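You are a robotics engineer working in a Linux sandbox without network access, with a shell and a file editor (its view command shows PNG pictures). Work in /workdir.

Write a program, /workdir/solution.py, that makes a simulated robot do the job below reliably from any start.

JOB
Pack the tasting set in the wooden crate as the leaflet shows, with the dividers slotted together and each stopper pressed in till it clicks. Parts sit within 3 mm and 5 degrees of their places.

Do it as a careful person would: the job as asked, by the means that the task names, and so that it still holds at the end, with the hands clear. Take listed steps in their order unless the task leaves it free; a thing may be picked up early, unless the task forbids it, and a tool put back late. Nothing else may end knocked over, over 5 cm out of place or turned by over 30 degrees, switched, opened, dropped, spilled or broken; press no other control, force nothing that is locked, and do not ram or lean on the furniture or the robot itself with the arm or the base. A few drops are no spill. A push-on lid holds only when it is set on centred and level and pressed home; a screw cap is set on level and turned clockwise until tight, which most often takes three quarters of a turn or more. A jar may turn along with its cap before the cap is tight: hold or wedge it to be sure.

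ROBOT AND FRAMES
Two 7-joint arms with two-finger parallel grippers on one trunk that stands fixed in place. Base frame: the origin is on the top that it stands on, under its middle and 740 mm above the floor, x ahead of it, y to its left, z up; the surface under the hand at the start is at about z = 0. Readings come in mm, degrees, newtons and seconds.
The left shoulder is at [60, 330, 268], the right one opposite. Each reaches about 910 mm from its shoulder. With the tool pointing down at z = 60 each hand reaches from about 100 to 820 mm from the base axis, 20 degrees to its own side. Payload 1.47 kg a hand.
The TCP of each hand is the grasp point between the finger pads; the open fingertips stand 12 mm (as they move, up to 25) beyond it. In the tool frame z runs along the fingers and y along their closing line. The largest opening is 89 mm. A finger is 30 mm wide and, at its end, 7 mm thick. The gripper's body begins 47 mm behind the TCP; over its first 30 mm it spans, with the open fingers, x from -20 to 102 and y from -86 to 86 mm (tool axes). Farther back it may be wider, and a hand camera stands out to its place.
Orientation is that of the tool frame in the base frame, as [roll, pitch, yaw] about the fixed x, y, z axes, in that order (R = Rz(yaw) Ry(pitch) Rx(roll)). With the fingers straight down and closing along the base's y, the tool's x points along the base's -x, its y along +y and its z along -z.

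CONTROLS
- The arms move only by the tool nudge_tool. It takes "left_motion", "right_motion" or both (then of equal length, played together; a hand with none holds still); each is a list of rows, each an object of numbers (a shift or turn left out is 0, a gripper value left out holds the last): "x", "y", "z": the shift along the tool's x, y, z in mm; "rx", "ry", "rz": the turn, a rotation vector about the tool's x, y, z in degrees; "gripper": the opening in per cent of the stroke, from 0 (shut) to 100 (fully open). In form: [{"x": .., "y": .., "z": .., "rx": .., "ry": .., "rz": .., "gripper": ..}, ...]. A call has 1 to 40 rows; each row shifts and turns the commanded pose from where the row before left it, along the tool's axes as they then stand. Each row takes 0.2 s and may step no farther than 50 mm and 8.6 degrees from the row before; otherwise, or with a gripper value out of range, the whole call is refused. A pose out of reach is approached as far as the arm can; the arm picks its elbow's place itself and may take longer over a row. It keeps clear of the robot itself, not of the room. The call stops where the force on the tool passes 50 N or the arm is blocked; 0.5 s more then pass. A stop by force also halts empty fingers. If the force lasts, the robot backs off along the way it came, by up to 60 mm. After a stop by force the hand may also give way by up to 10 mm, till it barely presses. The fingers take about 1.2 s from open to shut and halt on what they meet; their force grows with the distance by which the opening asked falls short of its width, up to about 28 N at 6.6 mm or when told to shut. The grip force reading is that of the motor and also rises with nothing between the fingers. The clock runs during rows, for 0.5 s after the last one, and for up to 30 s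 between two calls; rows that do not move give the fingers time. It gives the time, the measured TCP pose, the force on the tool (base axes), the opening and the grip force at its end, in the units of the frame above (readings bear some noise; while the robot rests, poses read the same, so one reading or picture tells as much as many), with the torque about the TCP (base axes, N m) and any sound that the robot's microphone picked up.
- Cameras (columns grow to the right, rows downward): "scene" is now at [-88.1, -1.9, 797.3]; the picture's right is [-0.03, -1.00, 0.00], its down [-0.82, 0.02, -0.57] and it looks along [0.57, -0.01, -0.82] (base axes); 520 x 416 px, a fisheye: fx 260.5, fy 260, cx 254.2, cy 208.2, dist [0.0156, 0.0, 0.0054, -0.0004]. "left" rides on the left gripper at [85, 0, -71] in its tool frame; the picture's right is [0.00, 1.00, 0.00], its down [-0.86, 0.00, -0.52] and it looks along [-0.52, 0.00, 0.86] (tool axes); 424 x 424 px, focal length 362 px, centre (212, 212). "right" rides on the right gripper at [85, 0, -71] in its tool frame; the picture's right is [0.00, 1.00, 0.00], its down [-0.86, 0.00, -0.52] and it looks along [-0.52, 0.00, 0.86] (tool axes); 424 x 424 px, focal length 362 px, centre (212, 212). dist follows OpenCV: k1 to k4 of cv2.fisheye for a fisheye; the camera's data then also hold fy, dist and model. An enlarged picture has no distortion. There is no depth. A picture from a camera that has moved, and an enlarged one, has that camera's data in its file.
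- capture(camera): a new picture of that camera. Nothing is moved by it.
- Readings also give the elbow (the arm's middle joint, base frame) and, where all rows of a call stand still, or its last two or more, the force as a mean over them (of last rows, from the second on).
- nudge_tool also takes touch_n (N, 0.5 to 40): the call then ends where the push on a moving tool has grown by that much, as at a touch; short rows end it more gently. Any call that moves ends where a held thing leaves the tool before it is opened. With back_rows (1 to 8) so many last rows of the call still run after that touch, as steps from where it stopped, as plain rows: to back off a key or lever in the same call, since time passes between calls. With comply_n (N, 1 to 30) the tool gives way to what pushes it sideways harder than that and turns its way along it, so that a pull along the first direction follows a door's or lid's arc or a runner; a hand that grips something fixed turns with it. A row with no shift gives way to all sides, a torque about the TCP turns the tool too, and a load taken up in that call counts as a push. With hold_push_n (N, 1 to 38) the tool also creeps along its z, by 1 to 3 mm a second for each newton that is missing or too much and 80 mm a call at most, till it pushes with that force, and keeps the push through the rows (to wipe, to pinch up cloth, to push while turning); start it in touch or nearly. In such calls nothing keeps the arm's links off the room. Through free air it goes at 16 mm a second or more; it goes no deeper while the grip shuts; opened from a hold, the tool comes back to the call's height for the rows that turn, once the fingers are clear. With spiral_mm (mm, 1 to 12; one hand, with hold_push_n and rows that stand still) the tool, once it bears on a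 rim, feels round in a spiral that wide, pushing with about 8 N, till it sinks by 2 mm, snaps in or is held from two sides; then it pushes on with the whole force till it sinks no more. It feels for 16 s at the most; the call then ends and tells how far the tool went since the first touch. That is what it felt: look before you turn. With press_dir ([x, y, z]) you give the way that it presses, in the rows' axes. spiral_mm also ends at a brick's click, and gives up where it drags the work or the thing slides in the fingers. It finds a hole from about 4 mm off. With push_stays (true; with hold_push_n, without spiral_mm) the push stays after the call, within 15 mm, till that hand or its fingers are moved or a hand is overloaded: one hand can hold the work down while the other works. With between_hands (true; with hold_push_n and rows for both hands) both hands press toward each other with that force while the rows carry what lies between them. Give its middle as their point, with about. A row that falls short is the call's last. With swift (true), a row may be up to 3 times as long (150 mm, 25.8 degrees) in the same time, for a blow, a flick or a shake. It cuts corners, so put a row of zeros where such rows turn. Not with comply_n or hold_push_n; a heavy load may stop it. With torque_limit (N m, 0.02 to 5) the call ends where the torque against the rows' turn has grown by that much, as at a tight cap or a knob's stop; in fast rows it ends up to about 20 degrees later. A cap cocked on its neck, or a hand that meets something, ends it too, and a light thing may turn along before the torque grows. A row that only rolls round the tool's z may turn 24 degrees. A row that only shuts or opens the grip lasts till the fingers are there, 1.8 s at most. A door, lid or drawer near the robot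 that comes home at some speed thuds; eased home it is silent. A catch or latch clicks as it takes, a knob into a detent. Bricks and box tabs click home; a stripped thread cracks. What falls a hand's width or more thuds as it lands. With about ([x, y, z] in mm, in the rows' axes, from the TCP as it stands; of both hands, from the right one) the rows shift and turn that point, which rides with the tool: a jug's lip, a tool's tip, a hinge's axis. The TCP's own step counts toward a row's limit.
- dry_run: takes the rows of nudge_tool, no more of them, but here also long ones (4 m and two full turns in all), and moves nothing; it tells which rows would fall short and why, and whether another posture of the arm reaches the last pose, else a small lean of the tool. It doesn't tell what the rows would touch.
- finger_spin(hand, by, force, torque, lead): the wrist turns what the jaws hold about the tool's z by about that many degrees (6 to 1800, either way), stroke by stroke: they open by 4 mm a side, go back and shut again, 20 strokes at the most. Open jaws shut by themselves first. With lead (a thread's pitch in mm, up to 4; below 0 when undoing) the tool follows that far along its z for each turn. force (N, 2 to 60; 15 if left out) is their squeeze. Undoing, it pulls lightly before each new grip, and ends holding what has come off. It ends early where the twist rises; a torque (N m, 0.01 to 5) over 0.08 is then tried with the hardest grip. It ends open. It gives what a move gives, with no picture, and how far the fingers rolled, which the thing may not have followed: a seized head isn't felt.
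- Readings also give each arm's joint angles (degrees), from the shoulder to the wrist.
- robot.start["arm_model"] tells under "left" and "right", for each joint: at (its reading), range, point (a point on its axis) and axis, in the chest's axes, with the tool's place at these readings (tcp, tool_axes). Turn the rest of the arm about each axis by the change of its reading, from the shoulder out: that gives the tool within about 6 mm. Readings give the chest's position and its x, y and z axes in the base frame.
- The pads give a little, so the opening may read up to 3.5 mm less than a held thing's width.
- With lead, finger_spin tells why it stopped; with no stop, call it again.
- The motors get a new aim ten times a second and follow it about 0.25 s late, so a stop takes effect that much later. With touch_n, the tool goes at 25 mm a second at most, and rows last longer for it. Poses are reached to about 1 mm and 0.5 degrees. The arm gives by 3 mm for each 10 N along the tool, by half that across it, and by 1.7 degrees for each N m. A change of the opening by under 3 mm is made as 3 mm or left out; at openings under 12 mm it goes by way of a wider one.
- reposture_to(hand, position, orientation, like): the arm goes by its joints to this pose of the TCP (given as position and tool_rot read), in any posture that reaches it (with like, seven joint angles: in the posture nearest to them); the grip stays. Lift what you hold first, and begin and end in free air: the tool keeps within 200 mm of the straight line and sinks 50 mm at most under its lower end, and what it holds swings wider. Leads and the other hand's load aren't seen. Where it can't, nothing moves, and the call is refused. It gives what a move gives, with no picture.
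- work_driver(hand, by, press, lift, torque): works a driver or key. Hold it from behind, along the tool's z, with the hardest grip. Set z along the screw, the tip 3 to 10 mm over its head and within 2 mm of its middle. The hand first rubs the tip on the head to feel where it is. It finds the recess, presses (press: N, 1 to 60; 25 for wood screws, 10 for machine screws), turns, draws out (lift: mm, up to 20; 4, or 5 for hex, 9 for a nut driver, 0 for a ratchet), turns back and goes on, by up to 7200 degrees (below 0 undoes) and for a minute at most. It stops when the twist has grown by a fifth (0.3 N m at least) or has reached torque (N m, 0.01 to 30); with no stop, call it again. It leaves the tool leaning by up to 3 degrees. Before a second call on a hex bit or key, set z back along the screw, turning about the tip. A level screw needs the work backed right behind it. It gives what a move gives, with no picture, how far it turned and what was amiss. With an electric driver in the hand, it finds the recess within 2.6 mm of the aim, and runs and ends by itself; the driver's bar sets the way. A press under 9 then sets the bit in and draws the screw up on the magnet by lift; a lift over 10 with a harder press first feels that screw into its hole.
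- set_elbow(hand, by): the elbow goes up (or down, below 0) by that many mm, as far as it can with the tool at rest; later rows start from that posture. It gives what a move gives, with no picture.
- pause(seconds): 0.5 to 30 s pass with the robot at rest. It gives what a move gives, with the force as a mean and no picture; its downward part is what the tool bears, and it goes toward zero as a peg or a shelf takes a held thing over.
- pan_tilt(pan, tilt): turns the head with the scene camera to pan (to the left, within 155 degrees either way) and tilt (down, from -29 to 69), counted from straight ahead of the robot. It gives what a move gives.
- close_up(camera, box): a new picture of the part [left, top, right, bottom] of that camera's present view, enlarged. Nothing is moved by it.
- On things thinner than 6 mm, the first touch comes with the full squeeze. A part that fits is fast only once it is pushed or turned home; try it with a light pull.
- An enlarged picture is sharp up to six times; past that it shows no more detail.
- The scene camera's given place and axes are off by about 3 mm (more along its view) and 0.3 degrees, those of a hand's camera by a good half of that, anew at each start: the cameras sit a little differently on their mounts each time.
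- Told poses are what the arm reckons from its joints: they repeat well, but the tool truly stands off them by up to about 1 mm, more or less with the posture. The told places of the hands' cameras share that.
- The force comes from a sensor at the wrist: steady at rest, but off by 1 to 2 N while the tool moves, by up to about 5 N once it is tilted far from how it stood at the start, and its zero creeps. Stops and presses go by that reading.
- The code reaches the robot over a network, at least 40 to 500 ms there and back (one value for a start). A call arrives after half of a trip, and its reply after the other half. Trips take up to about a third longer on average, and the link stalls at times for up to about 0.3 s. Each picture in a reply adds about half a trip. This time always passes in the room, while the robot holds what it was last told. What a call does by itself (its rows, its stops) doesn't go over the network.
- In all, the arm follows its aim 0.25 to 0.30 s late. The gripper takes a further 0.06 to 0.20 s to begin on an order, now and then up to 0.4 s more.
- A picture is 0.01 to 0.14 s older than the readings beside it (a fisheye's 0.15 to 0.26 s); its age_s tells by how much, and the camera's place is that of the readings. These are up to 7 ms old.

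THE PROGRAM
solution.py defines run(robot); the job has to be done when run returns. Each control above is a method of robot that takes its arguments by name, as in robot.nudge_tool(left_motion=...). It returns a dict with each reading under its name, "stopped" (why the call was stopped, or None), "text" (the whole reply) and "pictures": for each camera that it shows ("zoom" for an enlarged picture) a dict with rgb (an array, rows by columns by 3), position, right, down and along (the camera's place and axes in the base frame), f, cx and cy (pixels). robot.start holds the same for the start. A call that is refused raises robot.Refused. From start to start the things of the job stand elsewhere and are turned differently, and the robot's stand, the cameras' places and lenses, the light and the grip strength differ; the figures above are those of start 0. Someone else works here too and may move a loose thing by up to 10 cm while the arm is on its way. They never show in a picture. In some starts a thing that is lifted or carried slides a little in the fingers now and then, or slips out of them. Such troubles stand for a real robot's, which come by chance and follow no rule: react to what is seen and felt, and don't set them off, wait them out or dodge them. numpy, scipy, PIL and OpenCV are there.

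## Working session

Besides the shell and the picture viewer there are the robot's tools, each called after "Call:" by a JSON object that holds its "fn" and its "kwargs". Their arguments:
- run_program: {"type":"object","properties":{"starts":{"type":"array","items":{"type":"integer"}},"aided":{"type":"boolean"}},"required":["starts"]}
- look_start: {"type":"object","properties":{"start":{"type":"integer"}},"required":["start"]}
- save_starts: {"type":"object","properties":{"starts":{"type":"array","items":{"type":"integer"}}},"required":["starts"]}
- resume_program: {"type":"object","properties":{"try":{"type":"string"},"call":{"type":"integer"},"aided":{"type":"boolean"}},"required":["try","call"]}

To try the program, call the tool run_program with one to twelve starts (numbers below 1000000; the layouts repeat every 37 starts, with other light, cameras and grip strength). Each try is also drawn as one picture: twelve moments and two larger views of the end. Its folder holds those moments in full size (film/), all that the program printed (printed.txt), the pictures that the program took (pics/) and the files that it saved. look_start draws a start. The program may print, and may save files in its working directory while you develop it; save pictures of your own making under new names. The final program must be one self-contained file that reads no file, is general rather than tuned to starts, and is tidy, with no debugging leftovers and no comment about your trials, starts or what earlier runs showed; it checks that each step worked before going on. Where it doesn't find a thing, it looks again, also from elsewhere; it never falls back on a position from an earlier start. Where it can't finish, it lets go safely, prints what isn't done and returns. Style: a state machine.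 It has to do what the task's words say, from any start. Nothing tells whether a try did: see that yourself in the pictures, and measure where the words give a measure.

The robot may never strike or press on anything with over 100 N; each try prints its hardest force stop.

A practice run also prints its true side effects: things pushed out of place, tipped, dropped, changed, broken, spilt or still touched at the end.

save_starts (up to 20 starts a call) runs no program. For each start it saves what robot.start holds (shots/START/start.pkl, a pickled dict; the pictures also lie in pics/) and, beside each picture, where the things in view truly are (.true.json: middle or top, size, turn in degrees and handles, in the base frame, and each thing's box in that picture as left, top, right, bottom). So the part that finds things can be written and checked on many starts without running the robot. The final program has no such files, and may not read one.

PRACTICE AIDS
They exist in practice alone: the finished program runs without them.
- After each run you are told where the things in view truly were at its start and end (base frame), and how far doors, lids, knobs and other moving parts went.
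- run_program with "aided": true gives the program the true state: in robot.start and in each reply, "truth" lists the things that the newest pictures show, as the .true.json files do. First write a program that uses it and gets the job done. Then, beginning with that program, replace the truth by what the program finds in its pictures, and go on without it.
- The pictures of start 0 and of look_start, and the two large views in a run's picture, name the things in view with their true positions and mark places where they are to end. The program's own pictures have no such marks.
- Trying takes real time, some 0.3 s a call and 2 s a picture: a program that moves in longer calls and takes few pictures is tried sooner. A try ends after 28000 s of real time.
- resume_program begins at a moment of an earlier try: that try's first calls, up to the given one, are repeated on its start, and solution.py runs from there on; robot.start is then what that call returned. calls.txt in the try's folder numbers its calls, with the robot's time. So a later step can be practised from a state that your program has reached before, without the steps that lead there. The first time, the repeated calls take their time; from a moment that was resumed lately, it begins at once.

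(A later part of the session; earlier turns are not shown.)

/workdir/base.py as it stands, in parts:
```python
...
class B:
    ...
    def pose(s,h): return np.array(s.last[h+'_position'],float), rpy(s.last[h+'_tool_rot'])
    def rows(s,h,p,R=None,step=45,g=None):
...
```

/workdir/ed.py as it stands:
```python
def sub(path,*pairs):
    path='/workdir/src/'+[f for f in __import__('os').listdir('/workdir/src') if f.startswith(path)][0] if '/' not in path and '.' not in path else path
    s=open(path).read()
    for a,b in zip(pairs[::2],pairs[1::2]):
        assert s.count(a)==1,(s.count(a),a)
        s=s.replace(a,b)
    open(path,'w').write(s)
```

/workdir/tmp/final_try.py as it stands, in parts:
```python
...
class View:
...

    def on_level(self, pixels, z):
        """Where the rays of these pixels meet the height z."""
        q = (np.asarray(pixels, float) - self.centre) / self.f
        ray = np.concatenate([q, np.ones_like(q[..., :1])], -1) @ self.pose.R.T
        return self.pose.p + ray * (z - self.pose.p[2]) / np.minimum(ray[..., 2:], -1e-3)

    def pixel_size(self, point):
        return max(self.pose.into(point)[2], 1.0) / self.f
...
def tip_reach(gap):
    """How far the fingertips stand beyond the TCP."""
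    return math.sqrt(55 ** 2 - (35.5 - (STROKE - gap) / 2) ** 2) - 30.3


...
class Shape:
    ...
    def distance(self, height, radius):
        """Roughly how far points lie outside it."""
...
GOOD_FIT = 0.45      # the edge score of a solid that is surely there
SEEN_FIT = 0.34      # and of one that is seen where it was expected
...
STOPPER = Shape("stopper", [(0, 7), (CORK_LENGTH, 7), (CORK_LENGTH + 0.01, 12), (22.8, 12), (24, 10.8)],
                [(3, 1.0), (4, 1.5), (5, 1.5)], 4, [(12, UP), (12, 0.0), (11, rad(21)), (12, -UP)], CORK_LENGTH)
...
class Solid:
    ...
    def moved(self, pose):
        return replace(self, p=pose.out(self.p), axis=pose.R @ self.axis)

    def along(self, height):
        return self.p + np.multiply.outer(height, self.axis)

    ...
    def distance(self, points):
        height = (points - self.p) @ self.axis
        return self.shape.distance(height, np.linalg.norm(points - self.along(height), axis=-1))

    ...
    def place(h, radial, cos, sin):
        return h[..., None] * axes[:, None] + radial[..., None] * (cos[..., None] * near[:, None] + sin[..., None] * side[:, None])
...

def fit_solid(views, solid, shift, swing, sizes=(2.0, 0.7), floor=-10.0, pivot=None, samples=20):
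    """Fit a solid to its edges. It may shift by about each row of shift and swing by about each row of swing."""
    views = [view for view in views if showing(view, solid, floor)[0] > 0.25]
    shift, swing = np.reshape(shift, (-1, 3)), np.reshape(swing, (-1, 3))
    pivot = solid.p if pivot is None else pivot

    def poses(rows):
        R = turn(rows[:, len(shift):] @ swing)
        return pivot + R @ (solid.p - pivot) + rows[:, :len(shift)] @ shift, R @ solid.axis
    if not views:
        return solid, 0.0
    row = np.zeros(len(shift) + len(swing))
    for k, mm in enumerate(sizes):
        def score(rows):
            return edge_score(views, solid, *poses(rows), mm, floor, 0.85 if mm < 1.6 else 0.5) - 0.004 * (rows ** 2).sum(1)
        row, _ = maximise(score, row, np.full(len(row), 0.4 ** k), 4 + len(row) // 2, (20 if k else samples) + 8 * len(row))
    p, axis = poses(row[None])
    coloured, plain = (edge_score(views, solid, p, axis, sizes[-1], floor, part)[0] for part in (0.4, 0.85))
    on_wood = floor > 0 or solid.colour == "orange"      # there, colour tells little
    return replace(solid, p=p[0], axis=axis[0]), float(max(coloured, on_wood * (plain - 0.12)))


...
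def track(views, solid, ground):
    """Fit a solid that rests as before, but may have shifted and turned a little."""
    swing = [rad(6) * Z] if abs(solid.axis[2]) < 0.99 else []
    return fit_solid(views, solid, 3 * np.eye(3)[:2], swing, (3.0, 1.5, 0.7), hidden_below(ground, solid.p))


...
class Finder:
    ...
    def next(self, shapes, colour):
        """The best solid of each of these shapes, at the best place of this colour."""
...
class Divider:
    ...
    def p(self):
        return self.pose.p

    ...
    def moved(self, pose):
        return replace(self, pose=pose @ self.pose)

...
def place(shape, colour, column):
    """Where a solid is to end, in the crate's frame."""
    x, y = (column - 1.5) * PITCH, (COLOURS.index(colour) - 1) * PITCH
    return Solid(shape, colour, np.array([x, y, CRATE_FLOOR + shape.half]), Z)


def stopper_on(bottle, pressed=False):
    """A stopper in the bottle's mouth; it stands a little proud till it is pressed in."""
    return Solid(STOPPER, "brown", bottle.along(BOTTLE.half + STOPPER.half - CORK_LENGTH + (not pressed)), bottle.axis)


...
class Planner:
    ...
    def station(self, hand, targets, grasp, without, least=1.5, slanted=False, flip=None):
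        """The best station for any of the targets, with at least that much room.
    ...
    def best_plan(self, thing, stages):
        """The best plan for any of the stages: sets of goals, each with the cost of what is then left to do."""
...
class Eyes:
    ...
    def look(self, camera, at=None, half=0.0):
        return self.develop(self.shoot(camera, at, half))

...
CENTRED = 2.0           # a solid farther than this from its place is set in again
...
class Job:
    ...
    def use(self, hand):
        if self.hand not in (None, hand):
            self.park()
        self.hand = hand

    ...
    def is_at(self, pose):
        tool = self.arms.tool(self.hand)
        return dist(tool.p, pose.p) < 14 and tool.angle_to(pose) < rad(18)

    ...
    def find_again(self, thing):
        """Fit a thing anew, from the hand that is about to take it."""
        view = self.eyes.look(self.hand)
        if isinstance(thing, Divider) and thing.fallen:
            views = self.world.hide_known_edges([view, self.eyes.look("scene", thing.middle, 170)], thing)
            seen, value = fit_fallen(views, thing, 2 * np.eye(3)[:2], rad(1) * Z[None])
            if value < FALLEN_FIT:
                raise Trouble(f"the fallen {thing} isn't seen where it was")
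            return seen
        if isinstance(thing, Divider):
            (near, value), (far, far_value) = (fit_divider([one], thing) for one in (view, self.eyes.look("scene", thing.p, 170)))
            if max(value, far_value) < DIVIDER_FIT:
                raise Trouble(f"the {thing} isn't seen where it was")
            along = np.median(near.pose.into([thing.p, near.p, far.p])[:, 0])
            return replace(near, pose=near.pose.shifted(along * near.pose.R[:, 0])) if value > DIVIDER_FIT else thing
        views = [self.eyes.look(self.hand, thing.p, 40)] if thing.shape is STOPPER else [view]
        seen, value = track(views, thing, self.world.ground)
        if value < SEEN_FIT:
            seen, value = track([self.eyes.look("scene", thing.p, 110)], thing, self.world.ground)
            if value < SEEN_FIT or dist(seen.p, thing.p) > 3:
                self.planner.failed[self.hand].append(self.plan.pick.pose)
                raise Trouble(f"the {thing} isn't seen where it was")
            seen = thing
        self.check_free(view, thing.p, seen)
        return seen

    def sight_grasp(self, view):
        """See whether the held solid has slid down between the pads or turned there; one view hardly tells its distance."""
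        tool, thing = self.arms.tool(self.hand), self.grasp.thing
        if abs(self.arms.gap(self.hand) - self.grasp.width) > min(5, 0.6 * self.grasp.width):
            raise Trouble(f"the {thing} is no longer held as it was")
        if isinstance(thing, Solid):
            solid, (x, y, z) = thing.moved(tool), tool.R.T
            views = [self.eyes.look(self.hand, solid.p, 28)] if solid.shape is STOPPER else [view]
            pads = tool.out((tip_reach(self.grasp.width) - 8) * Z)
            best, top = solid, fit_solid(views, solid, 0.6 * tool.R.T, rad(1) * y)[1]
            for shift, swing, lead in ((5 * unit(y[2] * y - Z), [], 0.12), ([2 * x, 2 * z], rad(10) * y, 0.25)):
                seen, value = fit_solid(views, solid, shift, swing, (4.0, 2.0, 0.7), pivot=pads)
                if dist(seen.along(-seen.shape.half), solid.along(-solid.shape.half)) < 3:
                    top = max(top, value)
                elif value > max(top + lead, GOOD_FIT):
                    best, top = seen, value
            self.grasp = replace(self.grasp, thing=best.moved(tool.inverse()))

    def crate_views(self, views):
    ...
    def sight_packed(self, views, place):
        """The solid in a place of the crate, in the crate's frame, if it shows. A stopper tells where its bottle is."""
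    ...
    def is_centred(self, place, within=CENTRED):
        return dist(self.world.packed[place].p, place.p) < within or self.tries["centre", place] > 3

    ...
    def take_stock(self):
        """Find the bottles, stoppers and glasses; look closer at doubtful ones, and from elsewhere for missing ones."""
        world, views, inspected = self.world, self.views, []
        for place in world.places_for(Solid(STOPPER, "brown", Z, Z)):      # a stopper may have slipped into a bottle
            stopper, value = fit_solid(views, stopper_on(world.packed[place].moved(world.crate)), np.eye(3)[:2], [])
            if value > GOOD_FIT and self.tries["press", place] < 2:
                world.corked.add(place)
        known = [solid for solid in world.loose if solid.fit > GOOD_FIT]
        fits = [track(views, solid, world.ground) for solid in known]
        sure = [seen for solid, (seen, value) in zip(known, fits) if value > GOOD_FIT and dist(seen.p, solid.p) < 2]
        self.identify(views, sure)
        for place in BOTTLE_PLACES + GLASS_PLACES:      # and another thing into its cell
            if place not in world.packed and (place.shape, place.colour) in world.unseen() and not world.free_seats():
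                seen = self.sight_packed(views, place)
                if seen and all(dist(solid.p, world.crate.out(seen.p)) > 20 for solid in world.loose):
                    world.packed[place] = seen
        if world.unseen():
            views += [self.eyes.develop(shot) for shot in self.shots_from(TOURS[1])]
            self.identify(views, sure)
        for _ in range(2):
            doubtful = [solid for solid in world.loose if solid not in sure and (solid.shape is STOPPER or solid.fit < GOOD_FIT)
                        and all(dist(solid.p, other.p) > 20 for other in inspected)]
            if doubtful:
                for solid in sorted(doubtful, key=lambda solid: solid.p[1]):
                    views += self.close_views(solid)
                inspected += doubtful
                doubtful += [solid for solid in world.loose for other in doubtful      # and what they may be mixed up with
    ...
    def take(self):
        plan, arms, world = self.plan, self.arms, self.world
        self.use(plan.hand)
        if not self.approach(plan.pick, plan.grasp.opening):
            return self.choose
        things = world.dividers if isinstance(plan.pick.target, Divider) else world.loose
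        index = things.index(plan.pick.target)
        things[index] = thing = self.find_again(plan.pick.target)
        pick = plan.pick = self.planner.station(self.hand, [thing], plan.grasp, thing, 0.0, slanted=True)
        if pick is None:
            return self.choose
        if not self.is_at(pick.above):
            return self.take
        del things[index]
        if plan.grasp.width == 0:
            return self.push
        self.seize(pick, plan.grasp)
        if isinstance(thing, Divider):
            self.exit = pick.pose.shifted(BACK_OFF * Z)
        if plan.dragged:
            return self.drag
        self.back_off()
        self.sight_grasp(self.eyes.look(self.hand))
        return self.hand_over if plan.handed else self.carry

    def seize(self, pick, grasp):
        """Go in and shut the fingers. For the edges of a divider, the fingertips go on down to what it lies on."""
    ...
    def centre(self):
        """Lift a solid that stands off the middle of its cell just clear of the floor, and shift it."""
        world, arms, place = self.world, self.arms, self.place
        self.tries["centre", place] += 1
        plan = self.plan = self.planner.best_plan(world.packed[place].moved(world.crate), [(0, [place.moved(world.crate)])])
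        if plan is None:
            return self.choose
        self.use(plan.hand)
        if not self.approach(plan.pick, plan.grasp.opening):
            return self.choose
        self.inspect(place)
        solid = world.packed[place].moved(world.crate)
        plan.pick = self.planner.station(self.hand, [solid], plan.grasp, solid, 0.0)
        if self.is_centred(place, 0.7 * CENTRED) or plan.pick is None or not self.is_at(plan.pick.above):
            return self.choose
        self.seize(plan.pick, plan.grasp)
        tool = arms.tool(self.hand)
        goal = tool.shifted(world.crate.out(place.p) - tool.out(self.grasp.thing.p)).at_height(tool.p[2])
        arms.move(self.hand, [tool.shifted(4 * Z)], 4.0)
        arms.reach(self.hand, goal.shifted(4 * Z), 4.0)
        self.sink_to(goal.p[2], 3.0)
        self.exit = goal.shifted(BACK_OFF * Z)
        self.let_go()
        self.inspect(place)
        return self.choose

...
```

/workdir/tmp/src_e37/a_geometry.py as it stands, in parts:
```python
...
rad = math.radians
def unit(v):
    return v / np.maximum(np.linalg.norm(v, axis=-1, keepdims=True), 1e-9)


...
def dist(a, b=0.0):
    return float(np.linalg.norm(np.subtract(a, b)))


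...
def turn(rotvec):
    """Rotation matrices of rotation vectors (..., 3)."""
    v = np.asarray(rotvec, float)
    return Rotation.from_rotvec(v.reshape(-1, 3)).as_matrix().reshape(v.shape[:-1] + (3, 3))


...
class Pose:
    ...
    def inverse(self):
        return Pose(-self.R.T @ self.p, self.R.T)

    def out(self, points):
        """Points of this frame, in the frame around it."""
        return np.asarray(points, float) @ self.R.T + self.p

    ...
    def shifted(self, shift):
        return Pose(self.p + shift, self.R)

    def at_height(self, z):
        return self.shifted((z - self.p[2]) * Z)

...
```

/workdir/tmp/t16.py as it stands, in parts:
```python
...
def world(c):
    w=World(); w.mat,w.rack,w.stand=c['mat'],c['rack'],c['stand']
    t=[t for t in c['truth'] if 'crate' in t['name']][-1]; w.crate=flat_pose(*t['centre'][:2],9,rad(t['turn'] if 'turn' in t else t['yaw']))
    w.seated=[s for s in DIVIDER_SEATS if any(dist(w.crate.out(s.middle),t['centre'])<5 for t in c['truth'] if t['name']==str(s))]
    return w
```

```bash
cd /workdir; cat src/g_world.py; tail -60 runs/044_start222/log.txt | cut -c1-200
```

```text
# ---------------------------------------------------------------- the table as a whole

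def place(shape, colour, column):
    """Where a solid is to end, in the crate's frame."""
    x, y = (column - 1.5) * PITCH, (COLOURS.index(colour) - 1) * PITCH
    return Solid(shape, colour, np.array([x, y, CRATE_FLOOR + shape.half]), Z)


def stopper_on(bottle, pressed=False):
    """A stopper in the bottle's mouth; it stands a little proud till it is pressed in."""
    return Solid(STOPPER, "brown", bottle.along(BOTTLE.half + STOPPER.half - CORK_LENGTH + (not pressed)), bottle.axis)


BOTTLE_PLACES = [place(BOTTLE, colour, 0) for colour in COLOURS]
GLASS_PLACES = [place(GLASS, colour, column) for colour in COLOURS for column in (1, 2, 3)]
TABLE = ((-60, -620), (690, 420))
WALL_X = 700.0
AMPLE = 15.0        # more room than this makes no difference


def block_distance(pose, half, height, points):
    return box_distance(pose.into(points), np.append(half, height))


def rod_distance(a, b, radius, points):
    a, b = np.array(a, float), np.array(b, float)
    part = ((points - a) @ (b - a) / dist(a, b) ** 2).clip(0, 1)
    return np.linalg.norm(points - a - part[..., None] * (b - a), axis=-1) - radius


def post_distance(x, y, radius, height, points):
    side, top = np.hypot(points[..., 0] - x, points[..., 1] - y) - radius, points[..., 2] - height
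    return np.hypot(side.clip(0), top.clip(0)) + np.maximum(side, top).clip(None, 0)


def find_cloth(views):
    """Points that fill the yellow cloth: those that no view shows as anything else."""
    grid = np.stack(np.meshgrid(np.arange(0, 700, 6.0), np.arange(-760, -150, 6.0), np.arange(3, 64, 6.0)), -1).reshape(-1, 3)
    yellow = other = 0
    for view in views:
        cloth = cv2.morphologyEx(view.mask("yellow"), cv2.MORPH_CLOSE, np.ones((9, 9)))
        glass = sum(view.mask(name) for name in COLOURS)
        yellow = yellow + view.at(cloth * view.free, grid)
        other = other + view.at((1 - cloth - glass).clip(0) * view.free, grid)
    return grid[(yellow > 1.5) & (other < 0.5)]


class World:
    """What is known of the things on the table."""

    def __init__(self):
        self.mat = self.crate = self.stand = self.rack = self.leaflet = flat_pose(5000, 0, 0, 0)    # not seen yet
        self.cloth = None
        self.other_arm = None                       # as balls, while both arms are over the table
        self.dividers, self.loose = [], []          # dividers and solids still to be packed
        self.seated = []                            # the filled ones of DIVIDER_SEATS
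        self.packed = {}                            # place: the solid in it, in the crate's frame
        self.corked, self.pressed = set(), set()    # places of bottles

    def contents(self):
        solids = {place: solid.moved(self.crate) for place, solid in self.packed.items()}
        return [*solids.values()] + [stopper_on(solids[place]) for place in solids if place in self.corked]

    def unseen(self):
        """The shapes and colours of the solids that are neither packed nor known to lie about."""
        wanted = Counter([(place.shape, place.colour) for place in BOTTLE_PLACES + GLASS_PLACES if place not in self.packed]
                         + [(STOPPER, "brown")] * (len(BOTTLE_PLACES) - len(self.corked)))
        return wanted - Counter((solid.shape, solid.colour) for solid in self.loose)

    def free_seats(self):
        return [seat for seat in DIVIDER_SEATS if seat not in self.seated]

    def missing_lengths(self):
        """Of the dividers that are neither seated nor known to stand or lie about."""
        return [*(Counter(seat.length for seat in self.free_seats()) - Counter(other.length for other in self.dividers)).elements()]

    def hide_known_edges(self, views, but=None):
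        """Hide in views what might pass for part of a fallen divider: other dividers, and the crate's rim and grid."""
        (a, b), (c, d) = CRATE_INSIDE - 2, CRATE_HALF + 2
        rim = [box_points(xs, ys, (CRATE_HEIGHT, CRATE_HEIGHT), 300) for side in (1, -1)
               for xs, ys in (((side * a, side * c), (-d, d)), ((-c, c), (side * b, side * d)))]
        skins = [seat.skin(3.0) for seat in self.seated]
        grid = [skin[edge] for skin in skins for edge in (skin[:, 2] > CRATE_HEIGHT - 5, skin[:, 2] < CRATE_FLOOR)]
        grid += [seat.pose.out(box_points((x - 5, x + 5), (-2, 2), (20, DIVIDER_HEIGHT), 300))
                 for seat in self.seated if seat.length == LONG for x in (-PITCH, 0, PITCH)]
        hulls = [*map(self.crate.out, rim + grid)] + [other.skin(4.0 * other.fallen) for other in self.dividers if other is not but]
        for view, hull in product(views, hulls):
            view.hide(hull)
        return views

    def places_for(self, solid):
        """The free places for a solid, the nearest first; a stopper's are those of the open bottles."""
        if solid.shape is STOPPER:
            return [place for place in reversed(BOTTLE_PLACES) if place in self.packed and place not in self.corked]
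        free = [place for place in BOTTLE_PLACES + GLASS_PLACES
                if place not in self.packed and (place.shape, place.colour) == (solid.shape, solid.colour)]
        return sorted(free, key=lambda place: dist(self.crate.out(place.p), solid.p) > PITCH / 2)

    def ground(self, points, upright=True):
        """The height of what a thing would rest on at these places; only upright ones go into holes and cells."""
        flat = points * [1, 1, 0]

        def on(pose, half):
            return (np.abs(pose.into(flat)[..., :2]) < half).all(-1)
        in_hole = np.linalg.norm(flat[..., None, :2] - stand_holes(self.stand)[:, :2], axis=-1).min(-1) < 13
        return np.select([in_hole & upright, on(self.stand, STAND_HALF), on(self.crate, CRATE_INSIDE), on(self.mat, MAT_HALF)],
                         [MAT_TOP + STAND_HEIGHT - CORK_LENGTH + 1, MAT_TOP + STAND_HEIGHT, FLOOR if upright else RIM - 1, MAT_TOP], 0.0)

    def wood_distance(self, points):
        """From the crate and the stand. Once its cells are complete, the crate counts as a block."""
        crate = block_distance(self.crate, CRATE_HALF, CRATE_HEIGHT, points)
        if self.free_seats() and (inside := crate < AMPLE).any():
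            local = self.crate.into(points[inside])
            hollow = box_distance(local - (CRATE_FLOOR + 100) * Z, np.append(CRATE_INSIDE, 100))
            crate[inside] = np.minimum.reduce([np.maximum(crate[inside], -hollow)] + [seat.distance(local) for seat in self.seated])
        return np.minimum(crate, block_distance(self.stand, STAND_HALF, STAND_HEIGHT, points))

    def rack_distance(self, points):
        return box_distance(np.abs(self.rack.into(points)) - RAIL_OFFSET * X, np.append(RAIL_HALF, RAIL_HEIGHT))

    def firm_distance(self, points):
        return np.minimum.reduce([points[..., 2], block_distance(self.mat, MAT_HALF, MAT_TOP, points), self.wood_distance(points)])

    def support_distance(self, points):
        """From all that a fallen divider may rest on."""
        return np.minimum.reduce([self.firm_distance(points), self.rack_distance(points)] + [other.distance(points) for other in self.dividers])

    def room(self, centres, radii, without=None, enough=AMPLE):
        """How far balls are from everything but the table, the mat, the crate and the stand."""
        x, y, z = np.moveaxis(self.leaflet.into(centres), -1, 0)
        leaflet = np.maximum.reduce([np.abs(x) - LEAFLET_HALF_WIDTH - 3, z * LEAFLET_UP[1] - y * LEAFLET_UP[2] - 3,
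                                     y - 190, z - LEAFLET_LENGTH * LEAFLET_UP[2] - 5])
        room = np.minimum.reduce(
            [leaflet, WALL_X - centres[..., 0], self.rack_distance(centres),
             post_distance(0, 0, 53, 57, centres), box_distance(centres - [0, 0, 104], np.array([80, 30, 12])),
             rod_distance((-20, 0, 60), (-130, 0, 750), 33, centres)]
            + [post_distance(*shoulder(hand)[:2], *size, centres) for hand in SIDE for size in ((68, 18), (64, 330))]) - radii
        if self.other_arm is not None:
            for *centre, radius in self.other_arm:
                room = np.minimum(room, np.linalg.norm(centres - centre, axis=-1) - radii - radius)
        radii = np.broadcast_to(radii, room.shape)
        low = centres[..., 2] - radii < 130 + enough
        points, sizes, nearest = centres[low], radii[low], room[low]
        for thing in self.dividers + self.loose + self.contents():
            if without is None or dist(thing.p[:2], without.p[:2]) > 8:
                near = np.linalg.norm(points - thing.p, axis=-1) - sizes < enough + (125 if isinstance(thing, Divider) else 55)
                if near.any():
                    nearest[near] = np.minimum(nearest[near], thing.distance(points[near]) - sizes[near])
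        if self.cloth is not None:
            near = box_distance(points - (self.cloth.mins + self.cloth.maxes) / 2, (self.cloth.maxes - self.cloth.mins) / 2) - sizes < enough
            nearest[near] = np.minimum(nearest[near], self.cloth.query(points[near])[0] - sizes[near])
        room[low] = nearest
        return room.clip(None, enough)

    def clearance(self, centres, radii, without=None):
        """The least room of each set of balls. Flat, firm things are known well, so less room is needed there."""
        return np.minimum(4 * (self.firm_distance(centres) - radii - 1.2), self.room(centres, radii, without)).min(-1)

    def spots(self, without, count, shun=None):
        """Free, level places on which a thing can be set down, away from the one to shun."""
        grid = np.stack(np.meshgrid(np.arange(140, 620, 15.0), np.arange(-520, 420, 15.0), [0.0]), -1).reshape(-1, 3)
        grid[:, 2] = self.ground(grid)
        around = np.vstack([radius * heading(np.arange(24) * math.pi / 12) for radius in (25, 50)])
        level = np.ptp(self.ground(grid[:, None] + around), axis=1) < 1
        room = np.minimum(self.room(grid + 15 * Z, 0.0, without, 100.0), self.wood_distance(grid))
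        merit = np.where(level & (room > 45), room - 0.1 * np.linalg.norm(grid - [330, -200, 0], axis=1), -np.inf)
        if shun is not None:
            merit[np.linalg.norm(grid - shun.p, axis=1) < 200] = -np.inf
        spots = []
        while len(spots) < count and merit.max() > -np.inf:
            spots.append(grid[merit.argmax()])
            merit[np.linalg.norm(grid - spots[-1], axis=1) < 100] = -np.inf
        return spots

    def skyline(self):
        """A height that no loose thing reaches, wherever someone may have put it."""
        return max([RIM] + [MAT_TOP + 2 * solid.shape.half for solid in self.loose]) + 8
      orange glass [ 336.8 -212.7   39. ] ax [0.0, 0.0, 1.0] q0.57 err [  78.8 -370.7   -6. ] tilt 0
1027/1501 STATE choose cpu 95
1027/1501   plan orange glass [ 336.8 -212.7   39. ] ax [0.0, 0.0, 1.0] right b0 w44 c0/4/9 lean 0/0 way [0. 0. 1.] to orange glass [257.9  46.4  46. ] ax [0.0, 0.0, 1.0]
1027/1501 STATE take cpu 95
1032/1508   fit track orange glass [ 337.3 -213.3   39. ] ax [0.0, 0.0, 1.0] moved [ 0.4 -0.7  0. ] 0deg q0.65 err [  79.3 -371.3   -6. ] tilt 0
1035/1515   gap 42.8
1038/1518 STATE carry cpu 96
1044/1523 STATE seat_solid cpu 96
1048/1531   lower 0.0 xy [-0.1  0.4] F [-0.5, 1.0, -1.4]
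1053/1535   offset orange glass [ 0.5 -0.6] q0.53 err [  -0.4 -113.2    0. ] tilt 0
1053/1535 STATE choose cpu 97
1053/1535 STATE review cpu 97
1065/1550   crate sight_crate [316.1 131.7] -90.0 q0.67 [array([315., 131.])]
1069/1561   drift right [-57.  -8.  53.  -0.  19.   1. -15.] [  66.  -10.    1.  131.   -5.   52. -150.]
1071/1561   offset orange bottle [-0.7 -0.7] q0.53 err [ 0.5  0.2 -0.5] tilt 0
1071/1561   offset blue bottle [-0.2  0.3] q0.57 err [ 0.5  0.2 -0.5] tilt 0
1071/1561   offset green bottle [-0.6 -0.3] q0.63 err [ 0.9 -0.1 -0.5] tilt 0
1071/1561   offset green glass [ 0.6 -0.3] q0.52 err [ 0.6 -0.3  0. ] tilt 0
1071/1561   offset orange glass [ 1.9 -0.9] q0.43 err [ 0.1 -0.4  0. ] tilt 0
1071/1561   offset blue glass [ 0.3 -0.9] q0.54 err [ 0.  -0.3  0. ] tilt 0
1071/1561   offset green glass [1.7 0.1] q0.53 err [-0.2 -0.5  0. ] tilt 0
1071/1561   offset blue glass [0.7 0. ] q0.53 err [-0.2 -0.7  0. ] tilt 0
1071/1561   offset orange glass [1.  3.7] q0.44 err [  4.5 -56.6   0. ] tilt 0
1071/1561   offset green glass [ 0.2 -0. ] q0.55 err [0.5 0.  0. ] tilt 0
1071/1561   offset blue glass [0.9 0.7] q0.54 err [ 0.2  0.1 -0. ] tilt 0
1071/1561   offset orange glass [ 0.7 -1.4] q0.45 err [  -0.9 -113.3    0. ] tilt 0
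1071/1561 STATE choose cpu 99
1071/1561 STATE centre cpu 99
1071/1561   plan orange glass [258.1 157.6  45. ] ax [0.0, 0.0, 1.0] right b0 w44 c0/10/10 lean 0/0 way [0. 0. 1.] to orange glass [259.  159.5  45. ] ax [0.0, 0.0, 1.0]
1074/1570   drift right [-45.   7.  50.  -1. -20.   3.  13.] [ 68.  15.  -0. 110.   0.  55. -67.]
1077/1570   offset orange glass [ 0.6 -0.4] q0.47 err [ 0.1 -0.1  0. ] tilt 0
1077/1570 STATE choose cpu 100
1077/1570 STATE centre cpu 100
1077/1570   plan orange glass [262.2 100.5  45. ] ax [0.0, 0.0, 1.0] None
1077/1570 STATE choose cpu 101
1077/1570 STATE centre cpu 101
1077/1570   plan orange glass [262.2 100.5  45. ] ax [0.0, 0.0, 1.0] None
1077/1570 STATE choose cpu 102
1077/1570 STATE centre cpu 102
1077/1570   plan orange glass [262.2 100.5  45. ] ax [0.0, 0.0, 1.0] None
1077/1570 STATE choose cpu 104
1077/1570 STATE centre cpu 104
1077/1570   plan orange glass [262.2 100.5  45. ] ax [0.0, 0.0, 1.0] None
1077/1570 STATE choose cpu 105
1077/1570 STATE review cpu 105
1095/1598   crate sight_crate [316.  131.8] -90.1 q0.66 [array([315., 131.])]
1095/1598   offset orange bottle [-0.9 -0.2] q0.54 err [ 0.6  0.4 -0.5] tilt 0
1095/1598   offset blue bottle [-0.4  0.4] q0.65 err [ 0.2  0.6 -0.5] tilt 0
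1095/1598   offset green bottle [-0.8 -0.2] q0.53 err [ 0.6  0.1 -0.5] tilt 0
1095/1598   offset green glass [0.3 0. ] q0.53 err [ 0.7  0.1 -0. ] tilt 0
1095/1598   offset orange glass [ 0.8 -0.2] q0.43 err [ 0.5  0.7 -0. ] tilt 0
1095/1598   offset blue glass [ 0.2 -0.7] q0.54 err [-0.1  0.1 -0. ] tilt 0
1095/1598   offset green glass [1.2 0.2] q0.53 err [-0.3  0.2 -0. ] tilt 0
1095/1598   offset blue glass [0.8 0.1] q0.54 err [-0.4 -0.6 -0. ] tilt 0
1095/1598   offset orange glass [1.1 1.3] q0.42 err [  1.9 -56.6  -0. ] tilt 0
1095/1598   offset green glass [-0.1 -0.2] q0.54 err [ 0.2  0.5 -0. ] tilt 0
1095/1598   offset blue glass [1.  0.5] q0.55 err [-0.1  0.3 -0. ] tilt 0
1095/1598   offset orange glass [ 0.8 -0.6] q0.47 err [  -0.2 -113.3   -0. ] tilt 0
1095/1598 STATE choose cpu 108
1103/1621   REPOSTURE right
```

```bash
cd /workdir; cp -r src tmp/src_e38; grep -n "pivot\|on_level" src/*.py devtail.py tools.py dev.py | cut -c1-170; cat > tmp/e39.py <<'EOF'
from ed import sub
sub('j','''        """See whether the held solid has slid down between the pads or turned there; one view hardly tells its distance."""''',
'''        """Feel that the thing is still held, and see whether a solid has slid down between the pads."""''',
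'''            solid, (x, y, z) = thing.moved(tool), tool.R.T
            views = [self.eyes.look(self.hand, solid.p, 28)] if solid.shape is STOPPER else [view]
            pads = tool.out((tip_reach(self.grasp.width) - 8) * Z)
            best, top = solid, fit_solid(views, solid, 0.6 * tool.R.T, rad(1) * y)[1]
            for shift, swing, lead in ((5 * unit(y[2] * y - Z), [], 0.12), ([2 * x, 2 * z], rad(10) * y, 0.25)):
                seen, value = fit_solid(views, solid, shift, swing, (4.0, 2.0, 0.7), pivot=pads)
                if dist(seen.along(-seen.shape.half), solid.along(-solid.shape.half)) < 3:
                    top = max(top, value)
                elif value > max(top + lead, GOOD_FIT):
                    best, top = seen, value
            self.grasp = replace(self.grasp, thing=best.moved(tool.inverse()))
''','''            solid, closing = thing.moved(tool), tool.R[:, 1]
            views = [self.eyes.look(self.hand, solid.p, 28)] if solid.shape is STOPPER else [view]
            unmoved = fit_solid(views, solid, 0.6 * tool.R.T, rad(1) * closing)[1]
            slid, value = fit_solid(views, solid, 5 * unit(closing[2] * closing - Z), [], (4.0, 2.0, 0.7))
            if dist(slid.p, solid.p) > 3 and value > max(unmoved + 0.12, GOOD_FIT):
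                self.grasp = replace(self.grasp, thing=slid.moved(tool.inverse()))
''',
'''        seen, value = track(views, thing, self.world.ground)
        if value < SEEN_FIT:
''','''        seen, value = track(views, thing, self.world.ground)
        if value < (SEEN_FIT if dist(seen.p, thing.p) < 3.5 else GOOD_FIT):
''',
'''        plan = self.plan = self.planner.best_plan(world.packed[place].moved(world.crate), [(0, [place.moved(world.crate)])])
        if plan is None:
''','''        centred = place.moved(world.crate)
        plan = self.plan = self.planner.best_plan(centred, [(0, [centred])])
        if plan is None:
''',
'''        solid = world.packed[place].moved(world.crate)
        plan.pick = self.planner.station(self.hand, [solid], plan.grasp, solid, 0.0)
        if self.is_centred(place, 0.7 * CENTRED) or plan.pick is None or not self.is_at(plan.pick.above):
            return self.choose
        self.seize(plan.pick, plan.grasp)
        tool = arms.tool(self.hand)
        goal = tool.shifted(world.crate.out(place.p) - tool.out(self.grasp.thing.p)).at_height(tool.p[2])
''','''        solid, centred = world.packed[place].moved(world.crate), place.moved(world.crate)
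        picks = (self.planner.station(self.hand, [aim], plan.grasp, solid, 0.0) for aim in (solid, centred))
        plan.pick = next(filter(None, picks), None)
        if self.is_centred(place, 0.7 * CENTRED) or plan.pick is None or not self.is_at(plan.pick.above):
            return self.choose
        self.seize(replace(plan.pick, target=solid), plan.grasp)
        tool = arms.tool(self.hand)
        goal = tool.shifted(centred.p - tool.out(self.grasp.thing.p)).at_height(tool.p[2])
''',
'''            seen = self.sight_packed(views, place)
            if seen is None and place not in world.corked:
                del world.packed[place]
            elif seen and dist(seen.p, place.p) > CENTRED:
                world.packed[place] = seen
''','''            if seen := self.sight_packed(views, place):
                world.packed[place] = seen
            elif place not in world.corked:
                del world.packed[place]
''',
'''            stopper, value = fit_solid(views, stopper_on(world.packed[place].moved(world.crate)), np.eye(3)[:2], [])
''','''            _, value = fit_solid(views, stopper_on(world.packed[place].moved(world.crate)), np.eye(3)[:2], [])
''',
'''        plan, arms, world = self.plan, self.arms, self.world
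        self.use(plan.hand)
''','''        plan, world = self.plan, self.world
        self.use(plan.hand)
''')
sub('e','floor=-10.0, pivot=None, samples=20):','floor=-10.0, samples=20):',
'''    pivot = solid.p if pivot is None else pivot

    def poses(rows):
        R = turn(rows[:, len(shift):] @ swing)
        return pivot + R @ (solid.p - pivot) + rows[:, :len(shift)] @ shift, R @ solid.axis
''','''
    def poses(rows):
        return solid.p + rows[:, :len(shift)] @ shift, turn(rows[:, len(shift):] @ swing) @ solid.axis
''')
sub('b','''    def on_level(self, pixels, z):
        """Where the rays of these pixels meet the height z."""
        q = (np.asarray(pixels, float) - self.centre) / self.f
        ray = np.concatenate([q, np.ones_like(q[..., :1])], -1) @ self.pose.R.T
        return self.pose.p + ray * (z - self.pose.p[2]) / np.minimum(ray[..., 2:], -1e-3)

''','')
EOF
PYTHONPATH=. python3 tmp/e39.py; python3 build.py final; awk 'length>125{print FILENAME":"FNR": "length}' src/*.py | wc -l;  awk 'length>120' src/*.py | wc -l; cat src/a_geometry.py src/d_fixtures.py
```

```text
src/b_view.py:51:    def on_level(self, pixels, z):
src/e_solids.py:202:def fit_solid(views, solid, shift, swing, sizes=(2.0, 0.7), floor=-10.0, pivot=None, samples=20):
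src/e_solids.py:206:    pivot = solid.p if pivot is None else pivot
src/e_solids.py:210:        return pivot + R @ (solid.p - pivot) + rows[:, :len(shift)] @ shift, R @ solid.axis
src/j_job.py:290:                seen, value = fit_solid(views, solid, shift, swing, (4.0, 2.0, 0.7), pivot=pads)
2752 lines
65
109
"""Packs the tasting set in the wooden crate, as the leaflet shows.

The program is a state machine (class Job, at the end). Things are found by fitting their
known shapes to the pictures, every grasp is planned against a model of the table, and each
step is checked by sight and by feel before the next one begins.
Lengths are in mm, in the robot's base frame; angles are in radians unless said otherwise.
"""
import math
from collections import Counter
from copy import copy
from dataclasses import dataclass, replace
from functools import lru_cache
from itertools import permutations, product

import cv2
import numpy as np
from scipy.optimize import linear_sum_assignment
from scipy.spatial import cKDTree
from scipy.spatial.distance import cdist
from scipy.spatial.transform import Rotation

# ---------------------------------------------------------------- geometry

X, Y, Z = np.eye(3)
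rad = math.radians


def unit(v):
    return v / np.maximum(np.linalg.norm(v, axis=-1, keepdims=True), 1e-9)


def dot(a, b):
    return (a * b).sum(-1)


def dist(a, b=0.0):
    return float(np.linalg.norm(np.subtract(a, b)))


def wrap(angle):
    return (angle + math.pi) % (2 * math.pi) - math.pi


def turn(rotvec):
    """Rotation matrices of rotation vectors (..., 3)."""
    v = np.asarray(rotvec, float)
    return Rotation.from_rotvec(v.reshape(-1, 3)).as_matrix().reshape(v.shape[:-1] + (3, 3))


def rotvec(matrix):
    m = np.asarray(matrix)
    return Rotation.from_matrix(m.reshape(-1, 3, 3)).as_rotvec().reshape(m.shape[:-1])


def about_z(angle):
    return turn(np.multiply.outer(angle, Z))


def heading(angle):
    return np.stack([np.cos(angle), np.sin(angle), np.zeros_like(angle)], -1)


def between(a, b):
    """The least rotation that takes direction a to direction b."""
    axis = np.cross(a, b)
    return turn(unit(axis) * math.atan2(dist(axis), a @ b))


@dataclass
class Pose:
    p: np.ndarray
    R: np.ndarray

    def __matmul__(self, other):
        return Pose(self.p + self.R @ other.p, self.R @ other.R)

    def inverse(self):
        return Pose(-self.R.T @ self.p, self.R.T)

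    def out(self, points):
        """Points of this frame, in the frame around it."""
        return np.asarray(points, float) @ self.R.T + self.p

    def into(self, points):
        return (np.asarray(points, float) - self.p) @ self.R

    def shifted(self, shift):
        return Pose(self.p + shift, self.R)

    def at_height(self, z):
        return self.shifted((z - self.p[2]) * Z)

    def towards(self, other, part):
        return Pose(self.p + part * (other.p - self.p), self.R @ turn(part * rotvec(self.R.T @ other.R)))

    def angle_to(self, other):
        return dist(rotvec(self.R.T @ other.R))

    @property
    def yaw(self):
        return math.atan2(self.R[1, 0], self.R[0, 0])


def flat_pose(x, y, z, yaw):
    return Pose(np.array([x, y, z], float), about_z(yaw))


def box_distance(points, half):
    """How far points lie outside a box around the origin; inside it, below zero."""
    outside = np.abs(points) - half
    return np.linalg.norm(outside.clip(0), axis=-1) + outside.max(-1).clip(None, 0)


def maximise(score, start, spread, rounds=8, size=80):
    """Cross-entropy search; score takes a batch of parameter rows. Gives the best row and its score."""
    rng = np.random.default_rng(0)
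    best, mean = np.array(start, float), np.array(start, float)
    spread = np.array(spread, float)
    cover, top = np.eye(len(spread)), -np.inf
    for _ in range(rounds):
        steps = rng.standard_normal((size, len(spread))) @ np.linalg.cholesky(cover).T
        rows = np.vstack([best, mean, mean + steps * spread])
        values = score(rows)
        order = np.argsort(-values)
        best, top = rows[order[0]], values[order[0]]
        elite = rows[order[:max(8, size // 6)]]
        steps = (elite - mean) / np.maximum(spread, 1e-9)
        cover = 0.25 * cover + 0.75 * steps.T @ steps / len(elite) + 1e-9 * np.eye(len(spread))
        mean = elite.mean(0)
    return best, float(top)


# ---------------------------------------------------------------- crate, mat, leaflet and stand

MAT_HALF, MAT_TOP = np.array([400.0, 150.0]), 9.0
CRATE_HALF, CRATE_INSIDE = np.array([122.5, 92.0]), np.array([112.5, 84.0])
CRATE_HEIGHT, CRATE_FLOOR, PITCH = 52.0, 6.0, 57.0
RIM, FLOOR = MAT_TOP + CRATE_HEIGHT, MAT_TOP + CRATE_FLOOR
STAND_HALF, STAND_HEIGHT, STAND_PITCH = np.array([76.0, 15.0]), 15.0, 55.0
LEAFLET_HALF_WIDTH, LEAFLET_LENGTH, LEAFLET_SLOPE = 210.0, 297.0, rad(59)
LEAFLET_UP = np.array([0, math.cos(LEAFLET_SLOPE), math.sin(LEAFLET_SLOPE)])


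def rectangle(half, z, spacing, outward=1):
    """Its edges; the short sides are sampled more densely, so that they count about as much as the long ones."""
    a, b = half
    return np.vstack([mirrored(line((-a, b, z), (a, b, z), outward * Y, spacing), 1),
                      mirrored(line((a, -b, z), (a, b, z), outward * X, spacing * max(b / a, 0.35)), 0)])


def flat_poses(rows, z):
    """Places and turns for rows of x, y and yaw."""
    return np.column_stack([rows[:, :2], np.full(len(rows), z)]), about_z(rows[:, 2])


def grid_search(score, xs, ys, yaws):
    rows = np.stack(np.meshgrid(xs, ys, yaws), -1).reshape(-1, 3)
    values = np.concatenate([score(part) for part in np.array_split(rows, len(rows) // 4000 + 1)])
    return rows[values.argmax()]


def reach_for(view, point, mm):
    """A blur and an edge reach, in pixels, for detail of about this size."""
    blur = min((0.8, 1.6, 3.2, 6.4), key=lambda b: abs(math.log(b * 1.5 * view.pixel_size(point) / mm)))
    return blur, 1.5 * blur


def grey_steps(views, edges, p, R, mm):
    """How much greyer than their surround these outlines are."""
    points, normals = placed(edges, p, R)
    total = 0
    for view in views:
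        blur, reach = reach_for(view, p[0], mm)
        total = total + view.steps(view.greyness(blur), points, normals, reach).mean(1)
    return total / len(views)


def bright_steps(views, edges, p, R, mm):
    """How clearly these edges show as those of a bright, flat top."""
    points, normals = placed(edges, p, R)
    total = 0
    for view in views:
        blur, reach = reach_for(view, p[0], mm)
        step = view.steps(view.colour(blur), points, normals, reach)
        total = total + (0.5 * strength(step) + 0.5 * soft(step[..., 0], 0.25)).mean(1)
    return total / len(views)


def fit_flat(score, start, z, sizes, arm):
    """Fit x, y and yaw from coarse to fine; arm is the thing's half length."""
    for mm in sizes:
        start, value = maximise(lambda rows: score(*flat_poses(rows, z), mm), start, [mm, mm, mm / arm], 6, 60)
    return flat_pose(start[0], start[1], z, start[2]), value


def as_row(pose):
    return [pose.p[0], pose.p[1], pose.yaw]


MAT_EDGES = rectangle(MAT_HALF, MAT_TOP, 40)
CRATE_EDGES = np.vstack([rectangle(CRATE_HALF, CRATE_HEIGHT, 6), rectangle(CRATE_INSIDE, CRATE_HEIGHT, 6, -1)])
STAND_EDGES = rectangle(STAND_HALF, STAND_HEIGHT, 5)
LEAFLET_EDGES = np.vstack([line((-LEAFLET_HALF_WIDTH, 0, 3), (LEAFLET_HALF_WIDTH, 0, 3), -LEAFLET_UP, 20),
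                           mirrored(line(LEAFLET_HALF_WIDTH * X, LEAFLET_HALF_WIDTH * X + 200 * LEAFLET_UP, X, 10), 0)])


def fit_crate(views, guess, sizes=(2.5, 0.8), edges=CRATE_EDGES):
    """The crate's frame, and the score of the part of its edges that is in view."""
    pose, value = fit_flat(lambda p, R, mm: bright_steps(views, edges, p, R, mm), as_row(guess), MAT_TOP, sizes, 100)
    return pose, value / max(np.mean([view.sees(pose.out(edges[:, :3])) for view in views]), 0.1)


def refine_crate(view, guess, edges):
    """The crate's frame as one close view shows it. Its height tells how far that of the camera is off."""
    row = [*guess.p, guess.yaw]
    for mm in (1.5, 0.8):
        def score(rows):
            return bright_steps([view], edges, rows[:, :3], about_z(rows[:, 3]), mm) - 3e-4 * (rows[:, 2] - MAT_TOP) ** 2
        row, _ = maximise(score, row, [mm, mm, 1.5 * mm, mm / 100])
    return flat_pose(*row)


def find_crate(views):
    """The crate's frame: x runs along its rows to the leaflet's right, y to the back row."""
    row = grid_search(lambda rows: bright_steps(views, CRATE_EDGES[::5], *flat_poses(rows, MAT_TOP), 6),
                      np.arange(200, 520, 8), np.arange(-220, 300, 8), np.radians(np.arange(-160, 20, 6)))
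    return fit_crate(views, flat_pose(row[0], row[1], MAT_TOP, row[2]), (4, 1.5))


def find_mat(views):
    row = grid_search(lambda rows: grey_steps(views, MAT_EDGES, *flat_poses(rows, 0), 10),
                      np.arange(200, 520, 10), np.arange(-220, 300, 10), np.radians(np.arange(-102, -77, 2)))
    return fit_mat(views, flat_pose(row[0], row[1], 0, row[2]))


def fit_mat(views, guess):
    return fit_flat(lambda p, R, mm: grey_steps(views, MAT_EDGES, p, R, mm), as_row(guess), 0, (5, 2), 300)


def find_leaflet(views, mat):
    """The frame at the middle of the leaning leaflet's lower edge, behind the mat."""
    def score(p, R, mm):
        return grey_steps(views, LEAFLET_EDGES, p, R, mm) + 0.5 * bright_steps(views, LEAFLET_EDGES, p, R, mm)
    x, y, _ = mat.out([0, MAT_HALF[1], 0])
    row = grid_search(lambda rows: score(*flat_poses(rows, 0), 6), x + np.arange(-10, 80, 6),
                      y + np.arange(-100, 100, 6), mat.yaw + np.radians(np.arange(-12, 13, 2)))
    return fit_flat(score, row, 0, (4, 1.5), 200)


def find_stand(views, mat):
    """The wooden block with holes for the stoppers, near the mat's front edge."""
    def score(p, R, mm):
        return bright_steps(views, STAND_EDGES, p, R, mm) - 0.5 * grey_steps(views, STAND_EDGES, p, R, mm)
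    x, y, _ = mat.out([0, -MAT_HALF[1], 0])
    row = grid_search(lambda rows: score(*flat_poses(rows, MAT_TOP), 4), x + np.arange(10, 46, 4),
                      y + np.arange(-120, 120, 4), mat.yaw + np.radians([-4, 0, 4]))
    return fit_flat(score, row, MAT_TOP, (3, 1), 70)


def stand_holes(stand):
    return stand.out([(x, 0, STAND_HEIGHT) for x in (-STAND_PITCH, 0, STAND_PITCH)])


def register(views, crate, mat):
    """The correction of the scene camera's pose that makes it agree with the hand cameras."""
    eye = views[0].pose
    sigma = np.array([3, 3, 4, rad(0.3), rad(0.3), rad(0.3)])

    def score(rows, mm):
        R = eye.R @ turn(-rows[:, 3:]) @ eye.R.T
        moved = [((R @ (pose.p - eye.out(rows[:, :3]))[..., None])[..., 0] + eye.p, R @ pose.R)
                 for pose in (crate, mat)]
        return (bright_steps(views, CRATE_EDGES, *moved[0], mm) + grey_steps(views, MAT_EDGES, *moved[1], mm)
                - 0.002 * ((rows / sigma) ** 2).sum(1))
    row, _ = maximise(lambda rows: score(rows, 4), np.zeros(6), sigma, 8, 150)
    row, _ = maximise(lambda rows: score(rows, 1.5), row, 0.4 * sigma, 10, 150)
    return eye @ Pose(row[:3], turn(row[3:])) @ eye.inverse()
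```

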